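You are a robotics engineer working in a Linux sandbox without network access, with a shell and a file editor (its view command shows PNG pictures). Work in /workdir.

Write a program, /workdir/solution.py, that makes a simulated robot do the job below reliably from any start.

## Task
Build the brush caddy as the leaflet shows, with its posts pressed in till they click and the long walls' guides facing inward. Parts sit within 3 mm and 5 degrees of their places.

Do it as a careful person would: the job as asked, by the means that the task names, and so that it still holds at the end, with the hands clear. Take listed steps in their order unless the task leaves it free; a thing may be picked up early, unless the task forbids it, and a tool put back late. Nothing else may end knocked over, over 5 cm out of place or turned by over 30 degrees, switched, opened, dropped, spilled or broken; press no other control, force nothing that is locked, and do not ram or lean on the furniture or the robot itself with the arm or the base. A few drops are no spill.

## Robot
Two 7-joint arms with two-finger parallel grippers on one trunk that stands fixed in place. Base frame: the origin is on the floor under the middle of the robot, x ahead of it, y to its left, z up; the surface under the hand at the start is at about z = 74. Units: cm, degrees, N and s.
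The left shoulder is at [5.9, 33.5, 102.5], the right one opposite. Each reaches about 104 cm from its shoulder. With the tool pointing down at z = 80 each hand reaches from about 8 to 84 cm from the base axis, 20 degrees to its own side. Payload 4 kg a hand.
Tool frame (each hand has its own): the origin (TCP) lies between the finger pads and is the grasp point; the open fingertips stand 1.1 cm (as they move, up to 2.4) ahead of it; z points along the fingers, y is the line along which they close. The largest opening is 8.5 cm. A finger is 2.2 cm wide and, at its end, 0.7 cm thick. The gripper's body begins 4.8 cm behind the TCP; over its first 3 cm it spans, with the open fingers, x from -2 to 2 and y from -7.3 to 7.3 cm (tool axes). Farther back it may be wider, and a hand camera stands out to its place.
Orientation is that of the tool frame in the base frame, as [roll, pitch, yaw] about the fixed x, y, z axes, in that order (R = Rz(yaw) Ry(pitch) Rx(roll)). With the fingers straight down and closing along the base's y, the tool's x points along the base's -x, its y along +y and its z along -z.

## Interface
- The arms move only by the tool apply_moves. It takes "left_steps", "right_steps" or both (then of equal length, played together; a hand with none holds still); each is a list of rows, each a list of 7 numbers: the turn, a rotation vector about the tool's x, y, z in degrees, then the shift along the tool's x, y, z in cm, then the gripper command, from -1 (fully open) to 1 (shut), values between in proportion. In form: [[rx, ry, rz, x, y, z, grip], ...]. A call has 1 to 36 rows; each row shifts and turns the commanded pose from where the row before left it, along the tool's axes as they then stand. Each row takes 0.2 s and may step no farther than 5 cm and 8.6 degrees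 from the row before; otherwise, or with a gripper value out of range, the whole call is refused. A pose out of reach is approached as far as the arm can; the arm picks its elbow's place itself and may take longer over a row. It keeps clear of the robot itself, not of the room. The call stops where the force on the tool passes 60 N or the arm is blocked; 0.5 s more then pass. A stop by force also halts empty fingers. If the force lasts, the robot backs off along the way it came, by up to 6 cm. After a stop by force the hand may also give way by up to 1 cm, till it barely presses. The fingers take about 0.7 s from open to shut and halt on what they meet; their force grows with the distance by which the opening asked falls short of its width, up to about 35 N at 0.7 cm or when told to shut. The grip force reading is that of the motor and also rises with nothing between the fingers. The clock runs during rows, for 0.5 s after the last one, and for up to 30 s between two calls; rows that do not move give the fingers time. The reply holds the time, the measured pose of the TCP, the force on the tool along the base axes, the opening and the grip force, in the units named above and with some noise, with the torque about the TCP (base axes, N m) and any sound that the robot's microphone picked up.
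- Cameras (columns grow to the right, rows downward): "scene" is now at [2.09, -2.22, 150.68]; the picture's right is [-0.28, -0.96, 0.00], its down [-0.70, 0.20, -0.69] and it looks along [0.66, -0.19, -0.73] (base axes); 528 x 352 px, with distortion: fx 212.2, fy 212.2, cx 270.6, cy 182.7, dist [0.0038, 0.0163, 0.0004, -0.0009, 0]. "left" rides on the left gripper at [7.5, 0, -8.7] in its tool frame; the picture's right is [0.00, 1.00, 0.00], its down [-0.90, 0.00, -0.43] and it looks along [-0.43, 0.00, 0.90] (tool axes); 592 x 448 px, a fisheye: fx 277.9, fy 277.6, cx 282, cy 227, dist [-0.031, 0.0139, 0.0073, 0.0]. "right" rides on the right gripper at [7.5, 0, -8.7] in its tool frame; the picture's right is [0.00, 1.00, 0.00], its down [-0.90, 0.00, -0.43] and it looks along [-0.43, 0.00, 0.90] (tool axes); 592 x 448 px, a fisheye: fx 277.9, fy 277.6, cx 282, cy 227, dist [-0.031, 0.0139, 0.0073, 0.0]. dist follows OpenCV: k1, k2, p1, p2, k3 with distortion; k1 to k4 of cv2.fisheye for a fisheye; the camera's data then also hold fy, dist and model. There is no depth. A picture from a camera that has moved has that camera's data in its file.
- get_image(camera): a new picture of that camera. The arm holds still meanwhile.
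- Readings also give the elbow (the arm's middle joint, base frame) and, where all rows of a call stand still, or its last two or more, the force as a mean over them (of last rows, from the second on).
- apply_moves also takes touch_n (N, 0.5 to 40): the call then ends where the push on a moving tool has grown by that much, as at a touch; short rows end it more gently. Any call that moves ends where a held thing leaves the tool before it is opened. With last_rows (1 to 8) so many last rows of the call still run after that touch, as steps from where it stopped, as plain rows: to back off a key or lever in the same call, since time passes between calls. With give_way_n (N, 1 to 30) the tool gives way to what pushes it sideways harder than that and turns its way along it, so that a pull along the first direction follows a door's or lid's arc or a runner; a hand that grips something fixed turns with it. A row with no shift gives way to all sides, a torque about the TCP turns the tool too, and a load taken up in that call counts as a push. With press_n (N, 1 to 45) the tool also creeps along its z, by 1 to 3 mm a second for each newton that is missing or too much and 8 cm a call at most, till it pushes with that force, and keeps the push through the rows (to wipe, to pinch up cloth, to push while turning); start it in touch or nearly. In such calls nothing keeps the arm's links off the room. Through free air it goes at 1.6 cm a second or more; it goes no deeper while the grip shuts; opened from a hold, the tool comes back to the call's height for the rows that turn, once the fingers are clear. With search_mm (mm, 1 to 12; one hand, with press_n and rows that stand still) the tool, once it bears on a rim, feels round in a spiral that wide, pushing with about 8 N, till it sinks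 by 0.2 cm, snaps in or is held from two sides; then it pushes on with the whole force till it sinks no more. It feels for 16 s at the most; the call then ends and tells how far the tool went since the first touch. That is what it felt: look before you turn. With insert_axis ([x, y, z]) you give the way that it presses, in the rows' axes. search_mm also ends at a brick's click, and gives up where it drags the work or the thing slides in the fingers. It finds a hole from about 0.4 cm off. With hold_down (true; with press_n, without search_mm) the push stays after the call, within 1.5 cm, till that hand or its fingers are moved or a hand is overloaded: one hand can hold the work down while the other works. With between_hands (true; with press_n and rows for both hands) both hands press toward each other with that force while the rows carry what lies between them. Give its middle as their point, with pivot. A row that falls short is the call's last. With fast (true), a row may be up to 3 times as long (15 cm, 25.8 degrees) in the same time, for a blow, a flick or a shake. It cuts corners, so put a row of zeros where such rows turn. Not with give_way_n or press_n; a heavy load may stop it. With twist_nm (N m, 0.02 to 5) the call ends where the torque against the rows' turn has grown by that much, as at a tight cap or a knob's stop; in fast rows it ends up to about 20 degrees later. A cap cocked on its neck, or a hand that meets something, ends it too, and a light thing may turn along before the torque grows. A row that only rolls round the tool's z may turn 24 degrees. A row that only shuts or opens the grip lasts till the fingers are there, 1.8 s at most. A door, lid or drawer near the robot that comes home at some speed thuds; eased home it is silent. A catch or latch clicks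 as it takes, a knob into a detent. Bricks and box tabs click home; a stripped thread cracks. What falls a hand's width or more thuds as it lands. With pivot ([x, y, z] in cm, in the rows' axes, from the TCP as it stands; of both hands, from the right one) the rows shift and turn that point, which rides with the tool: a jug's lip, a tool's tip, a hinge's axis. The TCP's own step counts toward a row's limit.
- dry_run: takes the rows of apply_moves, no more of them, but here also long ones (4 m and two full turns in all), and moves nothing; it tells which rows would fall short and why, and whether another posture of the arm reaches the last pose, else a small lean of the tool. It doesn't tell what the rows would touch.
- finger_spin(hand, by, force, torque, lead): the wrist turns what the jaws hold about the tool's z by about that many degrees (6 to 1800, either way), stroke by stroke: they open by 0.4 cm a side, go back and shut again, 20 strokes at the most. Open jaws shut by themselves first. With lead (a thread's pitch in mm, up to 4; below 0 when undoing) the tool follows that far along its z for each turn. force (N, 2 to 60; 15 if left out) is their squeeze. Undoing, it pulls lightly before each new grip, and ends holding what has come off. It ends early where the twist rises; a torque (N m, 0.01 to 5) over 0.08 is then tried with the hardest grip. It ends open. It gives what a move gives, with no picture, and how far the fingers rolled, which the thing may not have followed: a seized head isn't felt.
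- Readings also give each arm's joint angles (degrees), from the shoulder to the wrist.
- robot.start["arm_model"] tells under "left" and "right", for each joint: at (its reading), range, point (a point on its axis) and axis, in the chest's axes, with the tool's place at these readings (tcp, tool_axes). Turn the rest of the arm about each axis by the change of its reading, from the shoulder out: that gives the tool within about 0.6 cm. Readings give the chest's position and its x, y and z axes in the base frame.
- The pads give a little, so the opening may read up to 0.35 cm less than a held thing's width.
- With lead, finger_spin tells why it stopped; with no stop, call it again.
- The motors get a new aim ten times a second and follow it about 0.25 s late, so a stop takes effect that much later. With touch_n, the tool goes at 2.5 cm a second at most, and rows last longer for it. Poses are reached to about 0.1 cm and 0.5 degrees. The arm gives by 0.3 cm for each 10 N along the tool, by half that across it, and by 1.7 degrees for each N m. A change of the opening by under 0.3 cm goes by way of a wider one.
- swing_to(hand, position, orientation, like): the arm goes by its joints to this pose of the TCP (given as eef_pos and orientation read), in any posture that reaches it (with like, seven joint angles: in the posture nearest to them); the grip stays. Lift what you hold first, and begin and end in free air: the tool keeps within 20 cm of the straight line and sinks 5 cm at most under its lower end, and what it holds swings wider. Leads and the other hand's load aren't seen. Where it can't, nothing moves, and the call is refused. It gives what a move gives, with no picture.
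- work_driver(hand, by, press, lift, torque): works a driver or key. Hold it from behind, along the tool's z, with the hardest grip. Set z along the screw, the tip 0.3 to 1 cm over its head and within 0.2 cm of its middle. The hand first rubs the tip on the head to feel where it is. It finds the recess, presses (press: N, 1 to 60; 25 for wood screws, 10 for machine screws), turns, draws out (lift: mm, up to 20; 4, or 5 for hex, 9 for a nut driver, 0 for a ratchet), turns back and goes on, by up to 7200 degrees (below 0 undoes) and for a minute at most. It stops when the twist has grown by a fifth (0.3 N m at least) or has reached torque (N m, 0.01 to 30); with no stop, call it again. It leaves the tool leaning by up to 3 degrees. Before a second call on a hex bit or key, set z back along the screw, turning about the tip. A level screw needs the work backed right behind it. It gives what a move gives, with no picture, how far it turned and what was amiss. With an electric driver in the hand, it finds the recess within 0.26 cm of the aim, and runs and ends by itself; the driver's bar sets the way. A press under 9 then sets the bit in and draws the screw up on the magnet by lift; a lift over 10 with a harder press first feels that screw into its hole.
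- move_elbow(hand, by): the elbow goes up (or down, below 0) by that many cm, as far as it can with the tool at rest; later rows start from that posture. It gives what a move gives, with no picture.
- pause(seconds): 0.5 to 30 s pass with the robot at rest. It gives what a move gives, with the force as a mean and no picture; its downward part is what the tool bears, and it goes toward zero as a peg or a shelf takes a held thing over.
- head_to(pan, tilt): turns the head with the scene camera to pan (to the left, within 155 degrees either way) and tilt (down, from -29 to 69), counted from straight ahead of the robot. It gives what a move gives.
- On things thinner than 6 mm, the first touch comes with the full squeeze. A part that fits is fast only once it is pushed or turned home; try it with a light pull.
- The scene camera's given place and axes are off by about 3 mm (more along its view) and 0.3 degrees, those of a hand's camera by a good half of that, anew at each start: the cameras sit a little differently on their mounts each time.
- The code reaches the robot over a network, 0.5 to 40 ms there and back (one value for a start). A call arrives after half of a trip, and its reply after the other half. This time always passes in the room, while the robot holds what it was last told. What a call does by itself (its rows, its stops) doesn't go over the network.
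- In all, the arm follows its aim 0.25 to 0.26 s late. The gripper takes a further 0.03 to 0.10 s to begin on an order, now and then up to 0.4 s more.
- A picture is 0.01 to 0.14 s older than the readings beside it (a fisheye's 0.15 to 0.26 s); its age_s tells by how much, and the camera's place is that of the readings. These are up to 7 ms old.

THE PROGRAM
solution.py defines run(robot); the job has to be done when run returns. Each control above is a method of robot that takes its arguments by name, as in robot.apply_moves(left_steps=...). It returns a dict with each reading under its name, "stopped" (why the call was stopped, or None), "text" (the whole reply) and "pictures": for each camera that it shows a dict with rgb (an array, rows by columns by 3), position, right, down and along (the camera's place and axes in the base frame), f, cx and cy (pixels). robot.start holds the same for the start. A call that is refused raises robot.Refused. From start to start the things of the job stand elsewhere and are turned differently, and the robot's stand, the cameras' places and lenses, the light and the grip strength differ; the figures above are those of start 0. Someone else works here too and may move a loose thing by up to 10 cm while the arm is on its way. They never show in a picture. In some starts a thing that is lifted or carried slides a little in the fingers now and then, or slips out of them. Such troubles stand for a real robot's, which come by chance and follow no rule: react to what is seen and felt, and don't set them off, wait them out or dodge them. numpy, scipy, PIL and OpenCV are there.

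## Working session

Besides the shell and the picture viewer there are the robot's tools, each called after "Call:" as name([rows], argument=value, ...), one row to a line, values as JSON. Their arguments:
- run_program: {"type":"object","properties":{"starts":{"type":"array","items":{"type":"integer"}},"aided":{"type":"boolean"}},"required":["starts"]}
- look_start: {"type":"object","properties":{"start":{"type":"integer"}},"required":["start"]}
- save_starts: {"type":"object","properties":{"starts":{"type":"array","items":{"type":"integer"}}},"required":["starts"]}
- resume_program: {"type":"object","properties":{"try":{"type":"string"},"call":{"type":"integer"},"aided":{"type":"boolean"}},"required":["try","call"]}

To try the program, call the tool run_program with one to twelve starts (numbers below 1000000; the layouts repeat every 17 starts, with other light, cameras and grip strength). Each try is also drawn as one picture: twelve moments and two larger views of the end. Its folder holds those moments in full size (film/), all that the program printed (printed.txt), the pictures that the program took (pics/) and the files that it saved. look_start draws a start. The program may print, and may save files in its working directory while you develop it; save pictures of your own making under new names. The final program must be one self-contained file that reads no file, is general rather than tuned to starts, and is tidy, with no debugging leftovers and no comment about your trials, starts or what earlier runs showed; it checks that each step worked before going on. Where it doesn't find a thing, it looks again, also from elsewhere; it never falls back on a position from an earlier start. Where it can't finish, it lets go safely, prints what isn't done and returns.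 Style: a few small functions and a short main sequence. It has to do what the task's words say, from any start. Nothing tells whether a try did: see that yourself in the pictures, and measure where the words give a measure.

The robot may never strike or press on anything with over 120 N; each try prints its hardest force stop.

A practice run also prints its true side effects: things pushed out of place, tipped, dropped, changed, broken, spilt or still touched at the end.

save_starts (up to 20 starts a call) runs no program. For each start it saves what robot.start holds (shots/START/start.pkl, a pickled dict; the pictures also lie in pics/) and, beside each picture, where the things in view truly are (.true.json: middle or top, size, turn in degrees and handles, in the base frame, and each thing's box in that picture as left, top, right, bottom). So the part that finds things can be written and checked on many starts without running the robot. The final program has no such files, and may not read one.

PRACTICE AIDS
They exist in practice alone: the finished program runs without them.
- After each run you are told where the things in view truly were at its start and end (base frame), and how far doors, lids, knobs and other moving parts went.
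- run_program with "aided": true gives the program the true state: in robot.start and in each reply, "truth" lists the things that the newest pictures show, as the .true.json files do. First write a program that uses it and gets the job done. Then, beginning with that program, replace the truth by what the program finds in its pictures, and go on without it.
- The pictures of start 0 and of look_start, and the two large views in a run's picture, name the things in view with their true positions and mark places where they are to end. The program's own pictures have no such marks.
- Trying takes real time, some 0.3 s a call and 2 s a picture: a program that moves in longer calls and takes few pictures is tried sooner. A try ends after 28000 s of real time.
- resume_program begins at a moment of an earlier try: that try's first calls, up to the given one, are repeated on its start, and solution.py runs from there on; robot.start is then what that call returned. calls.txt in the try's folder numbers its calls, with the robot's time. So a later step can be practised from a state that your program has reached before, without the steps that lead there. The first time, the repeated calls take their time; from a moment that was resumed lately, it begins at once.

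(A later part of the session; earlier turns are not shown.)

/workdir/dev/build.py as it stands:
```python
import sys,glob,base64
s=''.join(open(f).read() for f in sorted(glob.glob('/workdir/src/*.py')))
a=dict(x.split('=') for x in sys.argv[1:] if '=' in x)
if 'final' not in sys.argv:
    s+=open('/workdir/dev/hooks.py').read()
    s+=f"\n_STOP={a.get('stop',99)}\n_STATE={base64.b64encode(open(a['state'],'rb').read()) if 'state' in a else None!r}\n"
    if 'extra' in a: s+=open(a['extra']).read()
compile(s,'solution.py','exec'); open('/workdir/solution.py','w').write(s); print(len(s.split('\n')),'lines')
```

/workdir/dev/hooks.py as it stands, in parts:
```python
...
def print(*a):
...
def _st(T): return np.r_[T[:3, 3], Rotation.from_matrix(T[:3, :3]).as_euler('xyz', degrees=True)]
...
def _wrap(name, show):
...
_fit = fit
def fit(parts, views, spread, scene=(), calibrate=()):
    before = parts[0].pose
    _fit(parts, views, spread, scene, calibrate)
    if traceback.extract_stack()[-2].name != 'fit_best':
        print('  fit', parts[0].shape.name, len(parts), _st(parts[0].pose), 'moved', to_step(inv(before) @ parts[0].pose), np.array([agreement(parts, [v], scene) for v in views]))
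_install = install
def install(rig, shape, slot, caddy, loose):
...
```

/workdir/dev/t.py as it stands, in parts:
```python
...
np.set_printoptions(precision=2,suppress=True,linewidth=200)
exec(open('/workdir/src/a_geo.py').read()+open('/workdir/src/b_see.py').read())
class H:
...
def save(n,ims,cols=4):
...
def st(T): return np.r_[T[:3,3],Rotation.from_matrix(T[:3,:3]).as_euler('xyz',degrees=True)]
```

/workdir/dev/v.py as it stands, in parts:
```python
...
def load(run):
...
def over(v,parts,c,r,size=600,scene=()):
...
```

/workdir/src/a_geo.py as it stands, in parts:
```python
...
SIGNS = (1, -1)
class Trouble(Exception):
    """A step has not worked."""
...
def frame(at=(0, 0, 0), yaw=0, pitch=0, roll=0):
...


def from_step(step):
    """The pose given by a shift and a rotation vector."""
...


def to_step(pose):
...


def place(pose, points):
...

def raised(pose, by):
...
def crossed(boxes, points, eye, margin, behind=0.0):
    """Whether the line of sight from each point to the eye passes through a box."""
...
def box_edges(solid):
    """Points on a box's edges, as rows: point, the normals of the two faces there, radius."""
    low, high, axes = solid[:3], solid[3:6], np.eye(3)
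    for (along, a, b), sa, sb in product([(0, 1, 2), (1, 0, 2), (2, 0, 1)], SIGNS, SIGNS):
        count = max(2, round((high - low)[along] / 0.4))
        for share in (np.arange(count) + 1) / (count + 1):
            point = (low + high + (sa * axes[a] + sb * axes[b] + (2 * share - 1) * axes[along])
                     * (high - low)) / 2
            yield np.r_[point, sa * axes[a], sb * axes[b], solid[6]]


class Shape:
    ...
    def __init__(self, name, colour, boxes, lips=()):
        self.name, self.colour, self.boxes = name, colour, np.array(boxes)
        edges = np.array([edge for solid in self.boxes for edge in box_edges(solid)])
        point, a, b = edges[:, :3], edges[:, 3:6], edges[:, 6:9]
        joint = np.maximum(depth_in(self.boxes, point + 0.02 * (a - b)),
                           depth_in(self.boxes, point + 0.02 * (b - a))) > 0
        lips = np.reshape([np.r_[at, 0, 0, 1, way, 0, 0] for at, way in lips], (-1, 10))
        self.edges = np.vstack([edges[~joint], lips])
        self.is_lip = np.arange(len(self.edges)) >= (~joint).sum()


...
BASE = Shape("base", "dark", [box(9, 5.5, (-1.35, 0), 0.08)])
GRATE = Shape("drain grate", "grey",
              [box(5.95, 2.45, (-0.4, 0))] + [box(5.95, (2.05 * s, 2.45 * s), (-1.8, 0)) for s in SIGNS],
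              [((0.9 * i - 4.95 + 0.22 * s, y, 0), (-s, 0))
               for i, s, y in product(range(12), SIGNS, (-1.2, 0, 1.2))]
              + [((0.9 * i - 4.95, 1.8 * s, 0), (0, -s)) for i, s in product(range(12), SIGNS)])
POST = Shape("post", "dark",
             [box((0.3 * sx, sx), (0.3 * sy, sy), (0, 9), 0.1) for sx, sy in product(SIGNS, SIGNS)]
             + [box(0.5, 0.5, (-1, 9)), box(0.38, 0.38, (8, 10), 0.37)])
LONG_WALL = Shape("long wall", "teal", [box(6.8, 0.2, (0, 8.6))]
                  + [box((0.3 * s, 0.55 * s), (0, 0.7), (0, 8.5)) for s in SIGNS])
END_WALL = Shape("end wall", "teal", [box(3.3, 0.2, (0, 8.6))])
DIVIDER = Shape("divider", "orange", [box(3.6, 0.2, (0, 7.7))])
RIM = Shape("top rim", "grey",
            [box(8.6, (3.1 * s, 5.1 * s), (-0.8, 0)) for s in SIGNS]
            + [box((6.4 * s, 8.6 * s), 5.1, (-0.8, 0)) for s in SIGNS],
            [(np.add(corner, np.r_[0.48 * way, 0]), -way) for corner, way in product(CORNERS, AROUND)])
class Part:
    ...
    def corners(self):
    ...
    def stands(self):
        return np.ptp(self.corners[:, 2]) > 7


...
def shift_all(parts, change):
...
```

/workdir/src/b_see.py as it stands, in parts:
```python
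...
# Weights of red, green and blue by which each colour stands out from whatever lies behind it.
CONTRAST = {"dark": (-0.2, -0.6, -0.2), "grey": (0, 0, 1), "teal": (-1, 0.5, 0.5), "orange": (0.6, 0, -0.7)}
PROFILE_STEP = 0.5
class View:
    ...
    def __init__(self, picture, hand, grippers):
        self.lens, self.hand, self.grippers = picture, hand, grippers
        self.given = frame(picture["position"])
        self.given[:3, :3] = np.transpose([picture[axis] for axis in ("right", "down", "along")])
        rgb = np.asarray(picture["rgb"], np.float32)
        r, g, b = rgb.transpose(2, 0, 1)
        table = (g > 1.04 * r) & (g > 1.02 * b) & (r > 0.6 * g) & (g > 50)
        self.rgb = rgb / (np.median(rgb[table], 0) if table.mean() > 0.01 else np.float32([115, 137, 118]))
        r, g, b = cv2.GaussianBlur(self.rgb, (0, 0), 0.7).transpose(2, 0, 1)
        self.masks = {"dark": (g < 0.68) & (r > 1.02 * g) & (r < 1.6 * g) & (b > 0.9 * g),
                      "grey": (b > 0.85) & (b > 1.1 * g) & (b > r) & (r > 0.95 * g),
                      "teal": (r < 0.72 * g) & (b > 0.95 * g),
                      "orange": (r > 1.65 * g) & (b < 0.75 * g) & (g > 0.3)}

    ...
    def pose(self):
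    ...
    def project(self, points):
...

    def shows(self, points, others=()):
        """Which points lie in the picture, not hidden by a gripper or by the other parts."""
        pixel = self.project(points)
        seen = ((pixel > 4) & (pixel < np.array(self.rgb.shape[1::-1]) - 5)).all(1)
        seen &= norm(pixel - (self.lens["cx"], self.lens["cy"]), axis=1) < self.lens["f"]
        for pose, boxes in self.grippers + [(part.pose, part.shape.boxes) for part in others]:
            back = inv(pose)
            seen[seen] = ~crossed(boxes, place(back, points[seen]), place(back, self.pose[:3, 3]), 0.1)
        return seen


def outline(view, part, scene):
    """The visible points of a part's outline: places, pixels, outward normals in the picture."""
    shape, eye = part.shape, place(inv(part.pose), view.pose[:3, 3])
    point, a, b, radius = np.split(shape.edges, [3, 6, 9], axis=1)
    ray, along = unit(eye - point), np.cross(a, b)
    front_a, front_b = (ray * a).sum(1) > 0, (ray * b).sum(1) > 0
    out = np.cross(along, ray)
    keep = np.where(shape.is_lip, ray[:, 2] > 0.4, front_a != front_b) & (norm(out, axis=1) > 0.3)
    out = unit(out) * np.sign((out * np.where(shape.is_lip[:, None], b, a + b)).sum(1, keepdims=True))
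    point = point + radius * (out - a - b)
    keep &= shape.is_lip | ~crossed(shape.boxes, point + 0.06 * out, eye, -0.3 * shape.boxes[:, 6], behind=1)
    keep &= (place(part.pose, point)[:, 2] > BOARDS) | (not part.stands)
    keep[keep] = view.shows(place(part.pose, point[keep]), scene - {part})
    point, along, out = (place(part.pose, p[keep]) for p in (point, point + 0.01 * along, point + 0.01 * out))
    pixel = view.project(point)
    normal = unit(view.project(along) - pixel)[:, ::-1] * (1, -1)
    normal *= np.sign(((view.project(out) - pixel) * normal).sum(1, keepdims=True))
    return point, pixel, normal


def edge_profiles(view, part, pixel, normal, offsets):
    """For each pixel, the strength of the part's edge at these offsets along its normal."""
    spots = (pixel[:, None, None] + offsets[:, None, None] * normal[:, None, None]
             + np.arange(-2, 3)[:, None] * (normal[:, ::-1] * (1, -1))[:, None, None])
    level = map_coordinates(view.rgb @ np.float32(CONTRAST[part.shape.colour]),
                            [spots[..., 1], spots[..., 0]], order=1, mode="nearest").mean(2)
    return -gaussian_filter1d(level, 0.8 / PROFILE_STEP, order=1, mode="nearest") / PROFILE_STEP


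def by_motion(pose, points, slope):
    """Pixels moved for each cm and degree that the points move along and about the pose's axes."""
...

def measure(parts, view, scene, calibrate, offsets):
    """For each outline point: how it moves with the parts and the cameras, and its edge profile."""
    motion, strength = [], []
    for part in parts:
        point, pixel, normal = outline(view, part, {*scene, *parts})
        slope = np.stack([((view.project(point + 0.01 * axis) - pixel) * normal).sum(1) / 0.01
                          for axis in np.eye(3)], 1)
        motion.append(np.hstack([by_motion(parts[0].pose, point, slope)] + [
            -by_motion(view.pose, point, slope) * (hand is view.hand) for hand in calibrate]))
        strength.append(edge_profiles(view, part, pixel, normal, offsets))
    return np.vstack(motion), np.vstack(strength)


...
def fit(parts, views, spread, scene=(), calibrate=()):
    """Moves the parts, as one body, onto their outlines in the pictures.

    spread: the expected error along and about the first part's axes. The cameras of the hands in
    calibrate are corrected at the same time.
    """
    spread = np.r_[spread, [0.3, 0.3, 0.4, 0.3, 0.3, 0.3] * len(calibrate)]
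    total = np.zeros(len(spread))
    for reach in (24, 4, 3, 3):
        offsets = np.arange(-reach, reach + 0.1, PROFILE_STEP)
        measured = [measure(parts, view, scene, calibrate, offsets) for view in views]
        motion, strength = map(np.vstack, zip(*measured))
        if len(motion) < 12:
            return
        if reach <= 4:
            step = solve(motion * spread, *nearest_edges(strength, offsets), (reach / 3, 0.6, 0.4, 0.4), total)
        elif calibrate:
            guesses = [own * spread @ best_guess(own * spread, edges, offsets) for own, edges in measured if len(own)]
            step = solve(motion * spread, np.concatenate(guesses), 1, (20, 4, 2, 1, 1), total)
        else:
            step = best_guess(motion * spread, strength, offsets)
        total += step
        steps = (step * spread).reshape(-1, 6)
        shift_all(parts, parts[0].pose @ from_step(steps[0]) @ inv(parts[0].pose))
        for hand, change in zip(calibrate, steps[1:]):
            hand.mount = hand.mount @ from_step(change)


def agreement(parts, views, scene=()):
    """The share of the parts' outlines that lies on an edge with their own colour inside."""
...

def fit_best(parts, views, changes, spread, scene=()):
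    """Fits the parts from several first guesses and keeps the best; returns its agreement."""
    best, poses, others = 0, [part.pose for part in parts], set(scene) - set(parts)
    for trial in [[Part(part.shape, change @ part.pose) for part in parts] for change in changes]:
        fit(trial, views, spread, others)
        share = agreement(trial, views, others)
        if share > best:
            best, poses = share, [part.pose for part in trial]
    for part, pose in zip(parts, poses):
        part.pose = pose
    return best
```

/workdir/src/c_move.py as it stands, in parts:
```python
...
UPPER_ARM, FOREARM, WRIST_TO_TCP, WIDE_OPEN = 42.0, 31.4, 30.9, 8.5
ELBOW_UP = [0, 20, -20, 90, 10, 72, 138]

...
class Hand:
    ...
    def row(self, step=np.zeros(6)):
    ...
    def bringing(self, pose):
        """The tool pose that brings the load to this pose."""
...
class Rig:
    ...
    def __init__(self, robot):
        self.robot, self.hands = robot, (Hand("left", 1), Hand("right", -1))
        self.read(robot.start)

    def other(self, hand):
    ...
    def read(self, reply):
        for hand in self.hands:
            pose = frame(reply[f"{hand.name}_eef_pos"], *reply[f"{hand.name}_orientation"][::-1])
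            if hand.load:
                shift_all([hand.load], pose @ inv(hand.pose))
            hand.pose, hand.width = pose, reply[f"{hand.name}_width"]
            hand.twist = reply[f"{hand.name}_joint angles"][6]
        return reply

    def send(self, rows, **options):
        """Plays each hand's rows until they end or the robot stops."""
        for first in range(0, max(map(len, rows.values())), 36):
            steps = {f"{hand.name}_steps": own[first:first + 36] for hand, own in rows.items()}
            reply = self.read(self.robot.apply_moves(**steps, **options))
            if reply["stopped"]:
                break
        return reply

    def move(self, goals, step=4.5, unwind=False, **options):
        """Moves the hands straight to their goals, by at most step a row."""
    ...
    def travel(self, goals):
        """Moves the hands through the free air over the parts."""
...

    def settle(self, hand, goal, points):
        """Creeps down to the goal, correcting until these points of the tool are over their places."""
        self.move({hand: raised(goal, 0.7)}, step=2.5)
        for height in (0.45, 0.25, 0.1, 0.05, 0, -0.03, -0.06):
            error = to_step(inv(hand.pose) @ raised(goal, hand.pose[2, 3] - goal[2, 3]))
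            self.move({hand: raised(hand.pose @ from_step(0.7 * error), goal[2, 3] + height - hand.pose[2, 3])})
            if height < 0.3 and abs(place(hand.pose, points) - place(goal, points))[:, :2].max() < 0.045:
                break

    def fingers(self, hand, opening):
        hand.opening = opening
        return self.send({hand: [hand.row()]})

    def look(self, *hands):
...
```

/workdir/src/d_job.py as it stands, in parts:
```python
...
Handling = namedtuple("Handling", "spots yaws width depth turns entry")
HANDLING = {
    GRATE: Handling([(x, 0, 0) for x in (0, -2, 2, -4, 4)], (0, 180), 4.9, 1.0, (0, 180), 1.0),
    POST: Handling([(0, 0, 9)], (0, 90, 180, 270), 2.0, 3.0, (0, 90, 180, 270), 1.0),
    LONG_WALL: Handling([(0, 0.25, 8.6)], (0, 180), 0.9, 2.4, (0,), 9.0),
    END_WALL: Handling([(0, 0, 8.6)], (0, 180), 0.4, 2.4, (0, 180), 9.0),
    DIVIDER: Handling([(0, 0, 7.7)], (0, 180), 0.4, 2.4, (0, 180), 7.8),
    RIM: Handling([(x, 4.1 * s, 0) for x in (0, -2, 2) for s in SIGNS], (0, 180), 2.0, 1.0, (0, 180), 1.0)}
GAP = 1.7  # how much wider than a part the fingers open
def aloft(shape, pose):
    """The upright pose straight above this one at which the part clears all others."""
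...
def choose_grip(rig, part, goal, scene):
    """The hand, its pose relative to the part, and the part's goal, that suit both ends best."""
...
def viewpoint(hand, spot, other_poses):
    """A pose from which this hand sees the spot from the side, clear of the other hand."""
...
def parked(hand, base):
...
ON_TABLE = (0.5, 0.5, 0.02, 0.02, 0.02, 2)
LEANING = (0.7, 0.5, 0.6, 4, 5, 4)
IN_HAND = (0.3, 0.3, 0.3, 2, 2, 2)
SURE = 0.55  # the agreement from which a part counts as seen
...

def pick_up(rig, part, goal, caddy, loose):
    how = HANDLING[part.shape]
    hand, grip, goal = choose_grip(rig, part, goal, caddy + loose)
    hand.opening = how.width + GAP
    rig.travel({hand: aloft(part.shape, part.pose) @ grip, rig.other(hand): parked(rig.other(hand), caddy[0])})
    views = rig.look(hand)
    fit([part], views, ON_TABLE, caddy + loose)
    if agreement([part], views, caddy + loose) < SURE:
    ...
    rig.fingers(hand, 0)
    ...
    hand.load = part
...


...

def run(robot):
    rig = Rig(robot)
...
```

Call:
resume_program(try="009_start0", call=47)

```text
start 0: the program ran to its end; ended at 166 s after 58 calls; force stops 0; side effects: none; picture: runs/011_start0/film.png
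truly, at the start (base frame, cm): caddy base middle [55.4, -9.7, 74.8], turned -94.0 degrees; drain grate middle [66.9, -18.2, 75.7], turned -80.0 degrees; long wall panel middle [64.2, 17.0, 78.9], turned -90.0 degrees; end wall panel middle [53.0, 22.8, 78.9], turned -90.0 degrees; long wall panel middle [58.7, 17.0, 78.9], turned -90.0 degrees; end wall panel middle [53.0, 11.2, 78.9], turned -90.0 degrees; dividing panel middle [46.5, 17.0, 78.4], turned -90.0 degrees; top rim middle [58.1, -36.3, 77.0], turned -88.0 degrees; corner post middle [65.9, -27.0, 80.2], turned -88.0 degrees; corner post middle [66.1, -33.0, 80.2], turned -88.0 degrees; corner post middle [66.3, -39.0, 80.2], turned -88.0 degrees; corner post middle [66.5, -45.0, 80.2], turned -88.0 degrees; post block middle [56.3, -36.4, 75.3], turned -88.0 degrees; panel rack middle [54.0, 17.0, 74.9], turned -90.0 degrees; caddy leaflet middle [84.3, -33.9, 87.3], turned -95.0 degrees
truly, at the end (base frame, cm): caddy base middle [55.4, -9.7, 74.8], turned -94.0 degrees; drain grate middle [55.4, -9.6, 75.5], turned -94.0 degrees; long wall panel middle [64.2, 17.0, 78.9], turned -90.0 degrees; end wall panel middle [53.0, 22.8, 78.9], turned -90.0 degrees; long wall panel middle [58.7, 17.0, 78.9], turned -90.0 degrees; end wall panel middle [53.0, 11.2, 78.9], turned -90.0 degrees; dividing panel middle [46.5, 17.0, 78.4], turned -90.0 degrees; top rim middle [58.1, -36.3, 77.0], turned -88.0 degrees; corner post middle [65.9, -27.0, 80.2], turned -88.0 degrees; corner post middle [66.1, -33.0, 80.2], turned -88.0 degrees; corner post middle [66.3, -39.0, 80.2], turned -88.0 degrees; corner post middle [66.5, -45.0, 80.2], turned -88.0 degrees; post block middle [56.3, -36.4, 75.3], turned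 -88.0 degrees; panel rack middle [54.0, 17.0, 74.9], turned -90.0 degrees; yellow dishcloth middle [81.1, 1.5, 76.5]; caddy leaflet middle [84.3, -33.9, 87.3], turned -95.0 degrees
```

```bash
cd /workdir; cut -c1-300 runs/011_start0/log.txt
```

```text
travel [-0.15  0.25 -0.01] tip [-0.15  0.22 -0.01] [ 0.  -0.2  0.1]
   wait [-0.14  0.23  0.04] tip [-0.16  0.23  0.04] [0.1 0.  0.2]
   wait [-0.14  0.23  0.03] tip [-0.16  0.23  0.03] [0.1 0.  0.2]
down10 [-0.09  0.07  0.15] tip [-0.11  0.07  0.15] [0.1 0.  0.2]
   wait [-0.09  0.07  0.13] tip [-0.11  0.07  0.13] [0.1 0.  0.2]
   wait [-0.09  0.06  0.13] tip [-0.11  0.06  0.13] [0.1 0.  0.2]
   wait [-0.09  0.07  0.13] tip [-0.11  0.07  0.13] [0.1 0.  0.2]
   wait [-0.09  0.06  0.13] tip [-0.11  0.06  0.13] [0.1 0.  0.2]
down.2 [-0.08  0.06  0.08] tip [-0.1   0.06  0.08] [0.1 0.  0.2]
down.2 [-0.09  0.06  0.05] tip [-0.11  0.05  0.05] [ 0.1 -0.1  0.2]
down.2 [-0.06  0.16  0.04] tip [-0.08  0.15  0.04] [ 0.1 -0.1  0.2]
down.2 [0.03 0.1  0.03] tip [0.01 0.09 0.03] [ 0.1 -0.1  0.2]
down1 [0.01 0.07 0.06] tip [-0.01  0.07  0.06] [0.1 0.  0.2]
   wait [0.   0.1  0.08] tip [-0.02  0.1   0.08] [0.1 0.  0.2]
   wait [0.   0.1  0.08] tip [-0.02  0.1   0.08] [0.1 0.  0.2]
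down1t [-0.01  0.09  0.05] tip [-0.03  0.08  0.05] [ 0.1 -0.1  0.2]
   wait [0.   0.1  0.09] tip [-0.02  0.1   0.09] [0.1 0.  0.2]
up [ 0.01  0.14 -0.07] tip [-0.01  0.14 -0.07] [0.1 0.  0.2]
travel [-0.05  0.02 -0.05] tip [-0.06  0.04 -0.05] [ 0.14 -0.1   0.29]
   wait [-0.02  0.01 -0.06] tip [-0.02  0.02 -0.06] [0.08 0.   0.1 ]
   wait [-0.02  0.01 -0.05] tip [-0.02  0.02 -0.05] [0.08 0.   0.1 ]
down10 [0.17 0.11 0.05] tip [0.17 0.12 0.05] [0.08 0.   0.1 ]
   wait [0.19 0.12 0.07] tip [0.19 0.13 0.07] [0.08 0.   0.1 ]
   wait [0.18 0.12 0.06] tip [0.18 0.13 0.06] [0.08 0.   0.1 ]
   wait [0.19 0.12 0.07] tip [0.19 0.13 0.07] [0.08 0.   0.1 ]
   wait [0.19 0.12 0.07] tip [0.19 0.13 0.07] [0.08 0.   0.1 ]
down.2 [ 0.1   0.05 -0.02] tip [ 0.1   0.06 -0.02] [0.06 0.   0.2 ]
down.2 [0.11 0.08 0.04] tip [0.11 0.09 0.04] [0.08 0.   0.1 ]
down.2 [0.06 0.06 0.06] tip [0.06 0.07 0.06] [0.08 0.   0.1 ]
down.2 [0.05 0.06 0.02] tip [0.05 0.07 0.02] [0.08 0.   0.1 ]
down1 [-0.01  0.11 -0.05] tip [-0.01  0.12 -0.05] [0.08 0.   0.1 ]
   wait [0.02 0.11 0.02] tip [0.02 0.12 0.02] [0.08 0.   0.1 ]
   wait [0.02 0.11 0.01] tip [0.02 0.12 0.01] [0.08 0.   0.1 ]
down1t [ 0.    0.09 -0.06] tip [ 0.    0.1  -0.06] [0.08 0.   0.1 ]
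   wait [ 0.01  0.09 -0.02] tip [ 0.01  0.1  -0.02] [0.08 0.   0.1 ]
up [-0.02  0.14  0.08] tip [-0.02  0.15  0.08] [0.08 0.   0.1 ]
travel [0.   0.06 0.1 ] tip [-0.02  0.09  0.09] [-0.14  0.2   0.29]
   wait [0.   0.06 0.1 ] tip [-0.02  0.09  0.09] [-0.14  0.2   0.29]
   wait [0.   0.06 0.09] tip [-0.02  0.09  0.08] [-0.14  0.2   0.29]
down10 [-0.2   0.18 -0.11] tip [-0.22  0.2  -0.12] [-0.04  0.2   0.29]
   wait [-0.19  0.18 -0.07] tip [-0.21  0.21 -0.08] [-0.14  0.2   0.29]
   wait [-0.19  0.17 -0.08] tip [-0.21  0.2  -0.09] [-0.14  0.2   0.29]
   wait [-0.19  0.17 -0.07] tip [-0.21  0.2  -0.08] [-0.14  0.2   0.29]
   wait [-0.19  0.17 -0.08] tip [-0.21  0.2  -0.09] [-0.14  0.2   0.29]
down.2 [-0.09  0.14  0.  ] tip [-0.11  0.16 -0.01] [-0.04  0.2   0.29]
down.2 [-0.07  0.17  0.06] tip [-0.09  0.2   0.05] [-0.14  0.2   0.29]
down.2 [-0.07  0.16  0.09] tip [-0.09  0.19  0.08] [-0.14  0.2   0.29]
down.2 [-0.06  0.02 -0.04] tip [-0.08  0.04 -0.05] [-0.04  0.2   0.29]
down1 [-0.01  0.09 -0.02] tip [-0.03  0.11 -0.03] [-0.04  0.2   0.29]
   wait [0.   0.11 0.01] tip [-0.02  0.14  0.  ] [-0.14  0.2   0.29]
   wait [-0.01  0.1   0.01] tip [-0.03  0.13  0.  ] [-0.14  0.2   0.29]
down1t [ 0.01  0.09 -0.03] tip [-0.01  0.11 -0.04] [-0.04  0.2   0.29]
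   wait [0.02 0.1  0.01] tip [0.   0.13 0.  ] [-0.14  0.2   0.29]
up [ 0.    0.19 -0.14] tip [-0.02  0.22 -0.15] [-0.14  0.2   0.29]
```

```bash
cd /workdir; python3 - <<'E'
s=open('src/a_geo.py').read()
s=s.replace("count = max(2, round((high - low)[along] / 0.4))","count = round(4.5 * np.sqrt((high - low)[along]))")
open('src/a_geo.py','w').write(s)
s=open('src/b_see.py').read()
s=s.replace('"dark": (-0.2, -0.6, -0.2)','"dark": (-0.1, -0.3, -0.1)')
s=s.replace('''    level = map_coordinates(view.rgb @ np.float32(CONTRAST[part.shape.colour]),
                            [spots[..., 1], spots[..., 0]], order=1, mode="nearest").mean(2)
''','''    level = np.median(map_coordinates(view.levels[part.shape.colour], [spots[..., 1], spots[..., 0]],
                                      order=1, mode="nearest"), 2)
''')
s=s.replace('''        r, g, b = cv2.GaussianBlur(self.rgb''','''        self.levels = {colour: self.rgb @ np.float32(weights) for colour, weights in CONTRAST.items()}
        r, g, b = cv2.GaussianBlur(self.rgb''')
s=s.replace("def measure(parts, view, scene, calibrate, offsets):","def measure(parts, axes, view, scene, calibrate, offsets):").replace("by_motion(parts[0].pose, point, slope)]","by_motion(axes, point, slope)]")
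s=s.replace("def fit(parts, views, spread, scene=(), calibrate=()):","def fit(parts, views, spread, scene=(), about=np.eye(4), calibrate=()):")
s=s.replace("""    spread: the expected error along and about the first part's axes. The cameras of the hands in
    calibrate are corrected at the same time.""","""    spread: the expected error along and about the axes of about, a pose relative to the first part.
    The cameras of the hands in calibrate are corrected at the same time.""")
s=s.replace('''        offsets = np.arange(-reach, reach + 0.1, PROFILE_STEP)
        measured = [measure(parts, view,''','''        axes, offsets = parts[0].pose @ about, np.arange(-reach, reach + 0.1, PROFILE_STEP)
        measured = [measure(parts, axes, view,''').replace("shift_all(parts, parts[0].pose @ from_step(steps[0]) @ inv(parts[0].pose))","shift_all(parts, axes @ from_step(steps[0]) @ inv(axes))")
s=s.replace("def fit_best(parts, views, changes, spread, scene=()):","def fit_best(parts, views, changes, spread, scene=(), about=np.eye(4)):").replace("fit(trial, views, spread, others)","fit(trial, views, spread, others, about)")
open('src/b_see.py','w').write(s)
s=open('dev/hooks.py').read()
s=s.replace("def fit(parts, views, spread, scene=(), calibrate=()):","def fit(parts, views, spread, scene=(), about=np.eye(4), calibrate=()):").replace("_fit(parts, views, spread, scene, calibrate)","_fit(parts, views, spread, scene, about, calibrate)")
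s=s.replace("_install = install","_wrap('fit_best', lambda r, t, parts, views, changes, spread, scene=(), *a, **k: traceback.extract_stack()[-3].name != 'search' and print('  best', parts[0].shape.name, len(changes), round(r, 2), _st(parts[0].pose), np.array([agreement(parts, [v], scene) for v in views]), round(t, 1)))\n_install = install")
open('dev/hooks.py','w').write(s)
E
cat > /tmp/c.py <<'E'
exec(open('/workdir/dev/v.py').read())
S=load('010')
for i in (1,4):
    s=S[i]; hand=s['grippers'][1][0]
    p=max([p for p in s['P'] if p.shape is POST],key=lambda p:p.pose[2,3]); T=p.pose; others=[q for q in s['P'] if q is not p]
    for dz in (1,0,-1,-2,-3):
        p.pose=T; t0=time.time()
        q=fit_best([p],s['views'],[frame((0,0,dz))],(.3,.05,.4,.3,2.5,.3),others,inv(T)@hand)
        print(i,dz,round(q,2),st(p.pose),np.array([agreement([p],[v],others) for v in s['views']]),round(time.time()-t0,2))
E
python3 /tmp/c.py
```

```text
1 1 0.29 [51.82 -2.06 88.67  0.68 -0.26 85.72] [0.2  0.31] 0.11
1 0 0.48 [51.97 -2.06 86.63  0.09 -0.28 85.75] [0.44 0.43] 0.11
1 -1 0.64 [51.92 -2.07 86.44  0.66 -0.24 85.74] [0.6  0.57] 0.12
1 -2 0.68 [51.92 -2.07 86.42  0.64 -0.25 85.75] [0.63 0.62] 0.13
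1 -3 0.71 [51.92 -2.07 86.39  0.52 -0.25 85.75] [0.63 0.67] 0.12
4 1 0.61 [59.54 -2.44 88.29  0.41 -0.24 85.81] [0.49 0.61] 0.1
4 0 0.55 [59.51 -2.44 88.2  -0.01 -0.27 85.8 ] [0.38 0.61] 0.11
4 -1 0.52 [59.51 -2.44 88.18 -0.1  -0.29 85.8 ] [0.32 0.61] 0.11
4 -2 0.28 [59.81 -2.48 87.26 -3.39 -0.21 85.76] [0.22 0.28] 0.12
4 -3 0.26 [59.47 -2.44 85.54  0.28 -0.25 85.78] [0.14 0.33] 0.13
```

```bash
cd /workdir; python3 - <<'E'
s=open('src/b_see.py').read()
a=s.index('    def shows'); b=s.index('def outline')
s=s[:a]+'''    def shows(self, points, others, colour=None):
        """Which points lie in the picture, not hidden, and not before an upright part of the colour."""
        pixel = self.project(points)
        seen = ((pixel > 4) & (pixel < np.array(self.rgb.shape[1::-1]) - 5)).all(1)
        seen &= norm(pixel - (self.lens["cx"], self.lens["cy"]), axis=1) < self.lens["f"]
        for pose, boxes, behind in ([(*gripper, 0) for gripper in self.grippers] + [
                (part.pose, part.shape.boxes, 2 * (part.stands and part.shape.colour == colour)) for part in others]):
            back = inv(pose)
            seen[seen] = ~crossed(boxes, place(back, points[seen]), place(back, self.pose[:3, 3]), 0.1, behind)
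        return seen


'''+s[b:]
s=s.replace("scene - {part})","scene - {part}, shape.colour)")
open('src/b_see.py','w').write(s)
s=open('src/a_geo.py').read()
s=s.replace("        return np.ptp(self.corners[:, 2]) > 7","        return self.shape.upright and self.pose[2, 2] > 0.9")
s=s.replace("        self.name, self.colour, self.boxes = name, colour, np.array(boxes)\n","        self.name, self.colour, self.boxes = name, colour, np.array(boxes)\n        self.upright = self.boxes[:, 5].max() > 0\n")
open('src/a_geo.py','w').write(s)

s=open('src/c_move.py').read()
a=s.index('    def settle'); b=s.index('    def fingers')
s=s[:a]+'''    def sink(self, hand, by, step, force=TOUCH):
        """Goes straight down; returns whether it got there without a touch."""
        return not self.move({hand: raised(hand.pose, -by)}, step, touch_n=force)["stopped"]

    def creep(self, hand, goal):
        """Comes down to the goal, slowly at the end, since the arm is true only in slow moves."""
        return (not self.move({hand: raised(goal, 2.2)}, 0.5, touch_n=TOUCH)["stopped"]
                and self.sink(hand, 1.2, SLOW)
                and not self.move({hand: goal}, SLOW, touch_n=TOUCH)["stopped"])

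'''+s[b:]
s=s.replace("ELBOW_UP = ","SLOW, TOUCH = 0.15, 6\nELBOW_UP = ")
s=s.replace('''        self.read(robot.start)
''','''        self.sounds = ""
        self.read(robot.start)
''').replace('''[6]
        return reply
''','''[6]
        self.sounds += str(reply.get("heard", ""))
        return reply
''')
s=s.replace('''            if reply["stopped"]:
                break
''','''            for hand in self.hands:
                if hand.load and hand.width < max(hand.load.shape.grip.width - 0.8, 0.12):
                    lost, hand.load = hand.load, None
                    raise Trouble(f"the {lost.shape.name} slipped out")
            if reply["stopped"]:
                break
''').replace("hand.load.shape.grip.width","HANDLING[hand.load.shape].width")
open('src/c_move.py','w').write(s)

s=open('src/d_job.py').read()
s=s.replace('''    GRATE: Handling([(x, 0, 0) for x in (0, -2, 2, -4, 4)], (0, 180), 4.9, 1.0, (0, 180), 1.0),
    POST: Handling([(0, 0, 9)], (0, 90, 180, 270), 2.0, 3.0, (0, 90, 180, 270), 1.0),
    LONG_WALL: Handling([(0, 0.25, 8.6)], (0, 180), 0.9, 2.4, (0,), 9.0),
    END_WALL: Handling([(0, 0, 8.6)], (0, 180), 0.4, 2.4, (0, 180), 9.0),
    DIVIDER: Handling([(0, 0, 7.7)], (0, 180), 0.4, 2.4, (0, 180), 7.8),
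    RIM: Handling([(x, 4.1 * s, 0) for x in (0, -2, 2) for s in SIGNS], (0, 180), 2.0, 1.0, (0, 180), 1.0)}''','''    GRATE: Handling([(x, 0, 0) for x in (0, -2, 2, -4, 4)], (0, 180), 4.9, 1.2, (0, 180), 1.0),
    POST: Handling([(0, 0, 9)], (0, 90, 180, 270), 2.0, 3.6, (0, 90, 180, 270), 1.0),
    LONG_WALL: Handling([(0, 0.25, 8.6)], (0, 180), 0.9, 3.4, (0,), 9.0),
    END_WALL: Handling([(0, 0, 8.6)], (0, 180), 0.4, 3.4, (0, 180), 9.0),
    DIVIDER: Handling([(0, 0, 7.7)], (0, 180), 0.4, 3.4, (0, 180), 7.8),
    RIM: Handling([(2 * sx, 4.1 * sy, 0) for sx, sy in product(SIGNS, SIGNS)], (0, 180), 2.0, 1.3, (0, 180), 1.0)}''')
s=s.replace("IN_HAND = (0.3, 0.3, 0.3, 2, 2, 2)","IN_HAND = (0.3, 0.05, 0.4, 1, 2.5, 0.3)\nIN_PLACE = (0.15, 0.15, 0.3, 1, 1, 1)")
a=s.index('def pick_up'); b=s.index('def run(')
s=s[:a]+'''def locate(rig, parts, scene, views):
    """Measures the parts in the views and returns True, or else finds them elsewhere."""
    trial = [Part(part.shape, part.pose) for part in parts]
    if fit_best(trial, views, [np.eye(4)], ON_TABLE, set(scene) - set(parts)) > SURE:
        shift_all(parts, trial[0].pose @ inv(parts[0].pose))
        return True
    raise Trouble(f"the {parts[0].shape.name} is not where it was")


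def pick_up(rig, part, goal, caddy, loose):
    how = HANDLING[part.shape]
    hand, grip, goal = choose_grip(rig, part, goal, caddy + loose)
    hand.opening = how.width + GAP
    rig.travel({hand: aloft(part.shape, part.pose) @ grip, rig.other(hand): parked(rig.other(hand), caddy[0])})
    locate(rig, [part], caddy + loose, rig.look(hand))
    rig.move({hand: raised(part.pose @ grip, how.depth + 2)})
    rig.creep(hand, part.pose @ grip)
    rig.fingers(hand, 0)
    if abs(hand.width - how.width) > 0.4:
        raise Trouble(f"the {part.shape.name} was not gripped")
    hand.load = part
    rig.move({hand: raised(hand.pose, 2.5)}, step=1)
    rig.move({hand: hand.bringing(aloft(part.shape, part.pose))}, step=3)
    return hand, goal


def measure_load(hand, views, scene):
    """Finds how the part sits in the fingers, where it may have slid."""
    part = hand.load
    slides = [frame((0, 0, -by)) for by in (-0.7, 0, 1, 2, 3)]
    return fit_best([part], views, slides, IN_HAND, scene, inv(part.pose) @ hand.pose)


def take_aim(rig, hand, slot, caddy, loose):
    """Holds the part over its place while both cameras measure it and the caddy."""
    part, other, goal = hand.load, rig.other(hand), caddy[0].pose @ slot
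    hover = hand.bringing(aloft(part.shape, goal))
    rig.travel({hand: hover, other: viewpoint(other, goal[:3, 3], [hover, hand.bringing(goal)])})
    views = rig.look()
    measure_load(hand, views, caddy + loose)
    locate(rig, caddy, caddy + loose, views)
    return caddy[0].pose @ slot


def lower(rig, hand, goal, feel):
    """Lowers the load into its place; returns whether it went in."""
    part, entry = hand.load, HANDLING[hand.load.shape].entry
    rig.sounds = ""
    free = rig.creep(hand, hand.bringing(raised(goal, entry + 0.3)))
    print("at entry", to_step(inv(goal) @ part.pose))
    free = free and rig.sink(hand, 1.1, SLOW)
    print("entered", to_step(inv(goal) @ part.pose))
    if not free and feel and "snap" not in rig.sounds:
        rig.send({hand: [hand.row()]}, press_n=10, search_mm=4, insert_axis=(-hand.pose[2, :3]).tolist())
    inside = part.pose[2, 3] - goal[2, 3] < entry - 0.35
    if inside and "snap" not in rig.sounds:
        rig.sink(hand, part.pose[2, 3] - goal[2, 3] + 0.4, 0.4)
    print("down", to_step(inv(goal) @ part.pose))
    if part.shape is not POST:
        return inside
    if "snap" not in rig.sounds and inside:
        rig.sink(hand, 1, SLOW, force=20)
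    return "snap" in rig.sounds


def put_in(rig, hand, slot, caddy, loose):
    part = hand.load
    for attempt in range(5):
        goal = take_aim(rig, hand, slot, caddy, loose)
        hover = hand.pose
        if lower(rig, hand, goal, feel=attempt > 0):
            break
        rig.move({hand: raised(hand.pose, hover[2, 3] - hand.pose[2, 3])}, step=2)
    else:
        raise Trouble(f"the {part.shape.name} does not go in")
    hand.load, part.pose = None, goal
    rig.fingers(hand, HANDLING[part.shape].width + GAP)
    rig.move({hand: raised(hand.pose, 3)}, step=1)
    rig.move({hand: raised(hover, 2)}, step=3)
    views = rig.look()
    locate(rig, caddy, caddy + loose, views)
    part.pose = caddy[0].pose @ slot
    seen = Part(part.shape, part.pose)
    share = fit_best([seen], views, [np.eye(4), frame((0, 0, 0.8))], IN_PLACE, set(caddy + loose) - {part})
    print("placed", round(share, 2), to_step(inv(part.pose) @ seen.pose))


def install(rig, shape, slot, caddy, loose):
    part = min((part for part in loose if part.shape is shape), key=lambda part: norm(part.pose[:2, 3]))
    hand, goal = pick_up(rig, part, caddy[0].pose @ slot, caddy, loose)
    put_in(rig, hand, inv(caddy[0].pose) @ goal, caddy, loose)
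    loose.remove(part)
    caddy.append(part)


'''+s[b:]
open('src/d_job.py','w').write(s)
E
python3 dev/build.py state=runs/009_start0/state1.pkl
```

```text
881 lines
```

Call:
resume_program(try="009_start0", call=47)

```text
start 0: the program ran to its end; ended at 333 s after 159 calls; force stops 0; side effects: none; picture: runs/012_start0/film.png
truly, at the start (base frame, cm): caddy base middle [55.4, -9.7, 74.8], turned -94.0 degrees; drain grate middle [66.9, -18.2, 75.7], turned -80.0 degrees; long wall panel middle [64.2, 17.0, 78.9], turned -90.0 degrees; end wall panel middle [53.0, 22.8, 78.9], turned -90.0 degrees; long wall panel middle [58.7, 17.0, 78.9], turned -90.0 degrees; end wall panel middle [53.0, 11.2, 78.9], turned -90.0 degrees; dividing panel middle [46.5, 17.0, 78.4], turned -90.0 degrees; top rim middle [58.1, -36.3, 77.0], turned -88.0 degrees; corner post middle [65.9, -27.0, 80.2], turned -88.0 degrees; corner post middle [66.1, -33.0, 80.2], turned -88.0 degrees; corner post middle [66.3, -39.0, 80.2], turned -88.0 degrees; corner post middle [66.5, -45.0, 80.2], turned -88.0 degrees; post block middle [56.3, -36.4, 75.3], turned -88.0 degrees; panel rack middle [54.0, 17.0, 74.9], turned -90.0 degrees; caddy leaflet middle [84.3, -33.9, 87.3], turned -95.0 degrees
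truly, at the end (base frame, cm): caddy base middle [55.6, -9.4, 74.8], turned -92.0 degrees; drain grate middle [55.6, -9.4, 75.5], turned -92.0 degrees; long wall panel middle [52.0, -9.3, 79.9], turned 88.0 degrees; end wall panel middle [53.0, 22.8, 78.9], turned -90.0 degrees; long wall panel middle [59.2, -10.5, 85.4], turned -92.0 degrees; end wall panel middle [53.0, 11.2, 78.9], turned -90.0 degrees; dividing panel middle [46.5, 17.0, 78.4], turned -90.0 degrees; top rim middle [58.1, -36.3, 77.0], turned -88.0 degrees; corner post middle [51.9, -1.9, 80.2], turned -2.0 degrees; corner post middle [59.7, -2.1, 80.2], turned -2.0 degrees; corner post middle [51.4, -16.7, 80.2], turned -2.0 degrees; corner post middle [59.2, -17.8, 80.3], turned -2.0 degrees; post block middle [56.3, -36.4, 75.3], turned -88.0 degrees; panel rack middle [54.0, 17.0, 74.9], turned -90.0 degrees; yellow dishcloth middle [81.1, 1.5, 76.5]; caddy leaflet middle [84.3, -33.9, 87.3], turned -95.0 degrees
^^^^^^^^
  File "solution.py", line 783, in put_in
    locate(rig, caddy, caddy + loose, views)
    ~~~~~~^^^^^^^^^^^^^^^^^^^^^^^^^^^^^^^^^^
  File "solution.py", line 709, in locate
    raise Trouble(f"the {parts[0].shape.name} is not where it was")
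<run_path>.Trouble: the base is not where it was
```

```bash
cd /workdir; cat > dev/lg.sh <<'E'
#!/bin/bash
# short log: no plain moves
grep -vE '^   look|^   #[0-9]+ t[0-9.]+ apply \[[0-9, ]+\] (\{.touch_n.: 6\})? ?[lr] \[[^]]*\] F\[[^]]*\] w[0-9.]+( r \[[^]]*\] F\[[^]]*\] w[0-9.]+)? *$' /workdir/runs/$1*/log.txt | sed -E "s/stopped in row ([0-9]+) \((left|right) hand\): the force on the tool changed by as ?m?u?c?h?/TOUCH \1/; s/\['heard[^]]*\]//; s/ +/ /g; s/\{'touch_n': 6\}//" | cut -c1-${2:-200}
E
chmod +x dev/lg.sh; dev/lg.sh 012
```

```text
STEP 1 post after call 50
 grip right [-0. -0. 7.83 0. -0. 90. ] post [ 61.5 6.1 62.93 -102.16] [ 61. 34.35 74.41 -44.98] 0.4
 best post 1 0.77 [ 65.95 -27.07 75.6 0. -0. 1.61] [0.77] 0.1
 best post 5 0.5 [52.15 -2.03 88.4 0.13 -0.31 85.82] [0.52 0.41] 0.5
 best base 1 0.89 [55.38 -9.75 75.53 0. -0. 85.87] [0.83 0.92] 0.3
at entry [ 0.07 0.01 1.24 -0.07 -0.31 0.35]
entered [ 0.05 -0.04 0.26 -0.17 -0.21 0.35]
 #69 t121.2 apply [2]  r [51.88, -1.95, 83.41] F[0.1, 0.2, 1.5] w2.0 TOUCH 2 {'heard': 'snap'} 
down [ 0.07 -0.03 0.16 0.03 -0.41 0.35]
 best base 1 0.88 [55.33 -9.7 75.53 0. -0. 85.81] [0.77 0.92] 0.2
 best post 2 0.61 [52. -2.02 75.59 -0.02 -0.02 85.74] [0.42 0.75] 0.2
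placed 0.61 [ 0.02 -0.02 0.07 -0.02 -0.02 -0.07]
STEP 2 post after call 75
 grip right [-0. -0. 7.83 0. -0. 90. ] post [ 61.36 0.4 62.74 -96.59] [ 66.76 29.84 83.3 -38.93] 0.4
 best post 1 0.77 [ 66.14 -33.07 75.59 0. -0. 1.75] [0.77] 0.1
 best post 5 0.45 [59.77 -2.88 88.4 0.21 0.74 85.55] [0.38 0.41] 0.5
 best base 1 0.84 [55.34 -9.71 75.53 0. -0. 85.77] [0.76 0.92] 0.4
at entry [ 0.04 0.06 1.31 0.22 -0.16 0.18]
 #93 t157.6 apply [8]  r [59.79, -2.54, 83.62] F[-1.4, -3.0, 3.3] w2.01 {'heard': 'snap'} 
entered [-0.01 -0.03 0.4 0.31 0.24 0.18]
down [-0.01 -0.03 0.4 0.31 0.24 0.18]
 best base 1 0.87 [55.37 -9.66 75.53 0. -0. 85.8 ] [0.76 0.95] 0.4
 best post 2 0.49 [59.74 -2.56 75.57 0.27 0.12 85.7 ] [0.56 0.29] 0.2
placed 0.49 [ 0. 0.06 0.04 0.27 0.12 -0.1 ]
STEP 3 post after call 99
 grip right [-0. -0. 7.83 0. -0. 90. ] post [ 61.82 -5.27 63.43 -90.72] [ 53.95 20.39 66.91 -34.27] 0.3
 best post 1 0.76 [ 66.32 -39.06 75.59 0. -0. 1.61] [0.76] 0.0
 best post 5 0.68 [ 51.14 -16.76 88.24 0.48 0.19 85.55] [0.62 0.6 ] 0.3
 best base 1 0.85 [55.38 -9.7 75.53 0. -0. 85.89] [0.78 0.9 ] 0.4
at entry [ 0.07 -0.03 1.22 0.08 -0.11 0.16]
entered [ 0.03 -0.03 0.3 -0.02 -0.11 0.16]
 #118 t194.7 apply [2]  r [50.91, -16.75, 83.46] F[1.5, 1.2, -0.3] w2.01 TOUCH 2 {'heard': 'snap'} 
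down [-0.02 -0.03 0.18 0.08 0.19 0.16]
 best base 1 0.85 [55.35 -9.68 75.55 0. -0. 85.85] [0.78 0.89] 0.5
 best post 2 0.83 [ 50.94 -16.78 75.58 -0.18 0.07 86.08] [0.76 0.76] 0.2
placed 0.83 [-0. -0.01 0.03 -0.19 0.07 0.23]
STEP 4 post after call 124
 grip right [-0. -0. 7.83 0. -0. 90. ] post [ 62.84 -10.81 65.04 -84.67] [ 60.43 17.01 73.88 -28.97] 0.2
 best post 1 0.74 [ 66.52 -45.06 75.59 0. -0. 1.71] [0.74] 0.1
 best post 5 0.65 [ 58.87 -17.3 88.38 0.07 0.05 85.44] [0.67 0.49] 0.5
 best base 1 0.82 [55.38 -9.67 75.57 0. -0.01 85.93] [0.77 0.86] 0.6
at entry [ 0.06 0.03 1.28 0.06 -0.14 -0.19]
entered [-0.03 -0.02 0.27 0.06 -0.04 -0.19]
 #143 t233.6 apply [2]  r [58.81, -17.29, 83.52] F[0.8, -1.0, 1.3] w1.99 TOUCH 2 {'heard': 'snap'} 
down [-0.05 -0. 0.19 0.16 0.06 -0.19]
 best base 1 0.84 [55.4 -9.68 75.57 0. -0.01 85.82] [0.78 0.89] 0.6
 best post 2 0.61 [ 58.79 -17.31 75.57 -0.33 0.11 86.04] [0.76 0.29] 0.2
placed 0.61 [ 0.03 -0.03 -0. -0.34 0.11 0.22]
STEP 5 long wall after call 149
 grip left [ 0.15 0.25 7.63 0. 12. 0. ] post [ 54.68 -10.64 48.19 78.01] [ 68.91 -34.52 79.42 57.16] 0.2
 best long wall 1 0.69 [58.98 17.05 74.64 -0. -0. 89.94] [0.69] 0.0
 best long wall 5 0.6 [ 59.13 -10.34 86.96 -0.32 1.88 85.42] [0.43 0.63] 0.4
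 best base 1 0.84 [55.35 -9.65 75.57 0. -0. 85.71] [0.9 0.79] 0.6
at entry [-0. 0.06 9.39 0.18 0.28 -0.27]
 #167 t269.2 apply [8]  l [59.02, -9.62, 91.93] F[0.3, -0.7, 1.1] w0.88 TOUCH 8 
entered [ 0.12 -0.02 8.74 -0.31 -0.42 -0.19]
down [ 0.12 -0.02 8.74 -0.31 -0.42 -0.19]
 best long wall 5 0.67 [59.24 -9.95 87.34 0.06 0.39 85.55] [0.56 0.62] 0.4
 best base 1 0.82 [55.4 -9.53 75.56 0.01 0. 86.29] [0.86 0.78] 0.6
at entry [-0.02 -0.02 9.24 -0.04 0.29 0.28]
 #176 t280.8 apply [8]  l [59.18, -9.6, 91.88] F[-0.3, -0.9, 0.4] w0.88 TOUCH 8 
entered [-0.03 -0.07 8.74 -0.14 -0.21 0.4 ]
 #177 t285.9 apply [1] {'press_n': 10, 'search_mm': 4} l [59.13, -10.52, 90.62] F[-0.9, -1.5, 0.1] w0.88 stopped in row 1 (left hand): it sank and bears again, or is held from {'the left tool went sin
 #178 t287.2 apply [20]  l [59.15, -10.56, 90.39] F[-0.5, -0.5, -0.5] w0.88 TOUCH 4 
down [-0.13 -0.14 7.28 -0.45 -6.72 0.73]
 best base 1 0.7 [55.6 -9.41 75.56 0.01 0. 87.91] [0.74 0.66] 0.7
 best long wall 2 0.41 [59.53 -9.54 75.62 0.73 -0.07 87.43] [0.64 0.06] 0.2
placed 0.41 [ 0.01 -0.04 0.06 0.72 -0.08 -0.48]
STEP 6 long wall after call 184
 grip left [-0. 0.25 7.64 0. -0. 0. ] post [ 61.57 -15.79 61.91 66.35] [ 67.05 -42.89 82.64 -134.79] 0.1
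 best long wall 1 0.75 [64.47 16.96 74.64 -0. -0. 89.79] [0.75] 0.1
 best long wall 5 0.71 [ 52.16 -9.32 87.2 -0.4 -1.82 -92.28] [0.47 0.81] 0.4
 best base 1 0.65 [55.63 -9.46 75.56 0.01 0. 87.79] [0.73 0.58] 0.5
at entry [ 0.06 -0.03 9.34 0. -0.11 -0.08]
entered [-0.01 0.04 8.22 0. -0.11 -0.08]
 #203 t327.3 apply [22]  l [51.92, -9.31, 83.6] F[0.1, 0.2, 1.1] w0.89 TOUCH 22 
down [-0.09 0.05 0.07 0.1 -0.21 0.02]
 best base 1 0.55 [55.62 -9.49 75.56 0.01 0.01 87.98] [0.59 0.49] 0.6
Traceback (most recent call last):
 File "solution.py", line 873, in run
 for shape, slot in STEPS[S['k']:]: install(rig, shape, slot, caddy, loose)
 ~~~~~~~^^^^^^^^^^^^^^^^^^^^^^^^^^^^^^^^
 File "solution.py", line 863, in install
 return _install(rig, shape, slot, caddy, loose)
 File "solution.py", line 793, in install
 put_in(rig, hand, inv(caddy[0].pose) @ goal, caddy, loose)
 ~~~~~~^^^^^^^^^^^^^^^^^^^^^^^^^^^^^^^^^^^^^^^^^^^^^^^^^^^^
 File "solution.py", line 783, in put_in
 locate(rig, caddy, caddy + loose, views)
 ~~~~~~^^^^^^^^^^^^^^^^^^^^^^^^^^^^^^^^^^
 File "solution.py", line 709, in locate
 raise Trouble(f"the {parts[0].shape.name} is not where it was")
<run_path>.Trouble: the base is not where it was
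```

```bash
cd /workdir; grep -A22 "STEP 5" runs/012_start0/log.txt | grep -E "#|look" | cut -c1-150; python3 - <<'E'
exec(open('/workdir/dev/v.py').read())
S=load('012'); ims=[]
for i,T in ((13,frame((59.13,-10.34,86.96),85.42,1.88,-.32)),(14,frame((59.24,-9.95,87.34),85.55,.39,.06))):
    p=Part(LONG_WALL,T); cad=[q for q in S[i]['P'] if q.shape in(BASE,POST,GRATE)]
    for v in S[i]['views']: ims+=[over(v,[p]+cad,place(T,(0,0,-1)),17,740)]
save('/tmp/a.png',ims,2)
E
```

```text
   #150 t245.0 apply [26, 26]  l [58.76, 17.14, 94.92] F[-0.6, 0.3, -0.1] w2.62 r [45.97, -44.22, 110.93] F[-0.4, -0.1, -0.2] w3.7   
   look 12 (#152)
   #153 t247.0 apply [2]  l [58.83, 17.2, 87.69] F[-0.2, -0.4, 0.5] w2.62   
   #154 t249.0 apply [7] {'touch_n': 6} l [58.65, 17.36, 84.4] F[0.3, 0.1, 0.4] w2.62   
   #155 t251.3 apply [9] {'touch_n': 6} l [58.75, 17.36, 83.24] F[0.2, -0.6, -0.5] w2.62   
   #156 t253.2 apply [7] {'touch_n': 6} l [58.7, 17.28, 82.25] F[-0.7, -0.3, -0.3] w2.62   
   #157 t254.3 apply [1]  l [58.7, 17.28, 82.23] F[0.6, -0.4, 0.2] w0.92   
   #158 t255.4 apply [3]  l [58.63, 17.3, 84.81] F[0.4, 0.0, 0.2] w0.92   
   #159 t256.7 apply [4]  l [58.72, 17.17, 94.92] F[-0.7, -0.2, -1.2] w0.92   
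   #160 t258.6 apply [6, 6]  l [58.9, -9.92, 94.58] F[0.7, 0.6, -0.5] w0.92 r [54.73, -27.6, 101.25] F[0.5, 0.1, -0.4] w3.7   
   look 13 (#163)
   #164 t261.6 apply [1] {'touch_n': 6} l [59.06, -9.64, 94.76] F[0.2, 0.9, -0.3] w0.88   
   #165 t263.9 apply [9] {'touch_n': 6} l [59.03, -9.67, 93.63] F[0.2, -0.8, -0.9] w0.88   
   #166 t266.8 apply [8] {'touch_n': 6} l [59.0, -9.65, 92.58] F[0.3, -1.3, 0.4] w0.88   
   #167 t269.2 apply [8] {'touch_n': 6} l [59.02, -9.62, 91.93] F[0.3, -0.7, 1.1] w0.88 stopped in row 8 (left hand): the force on the tool changed by
```

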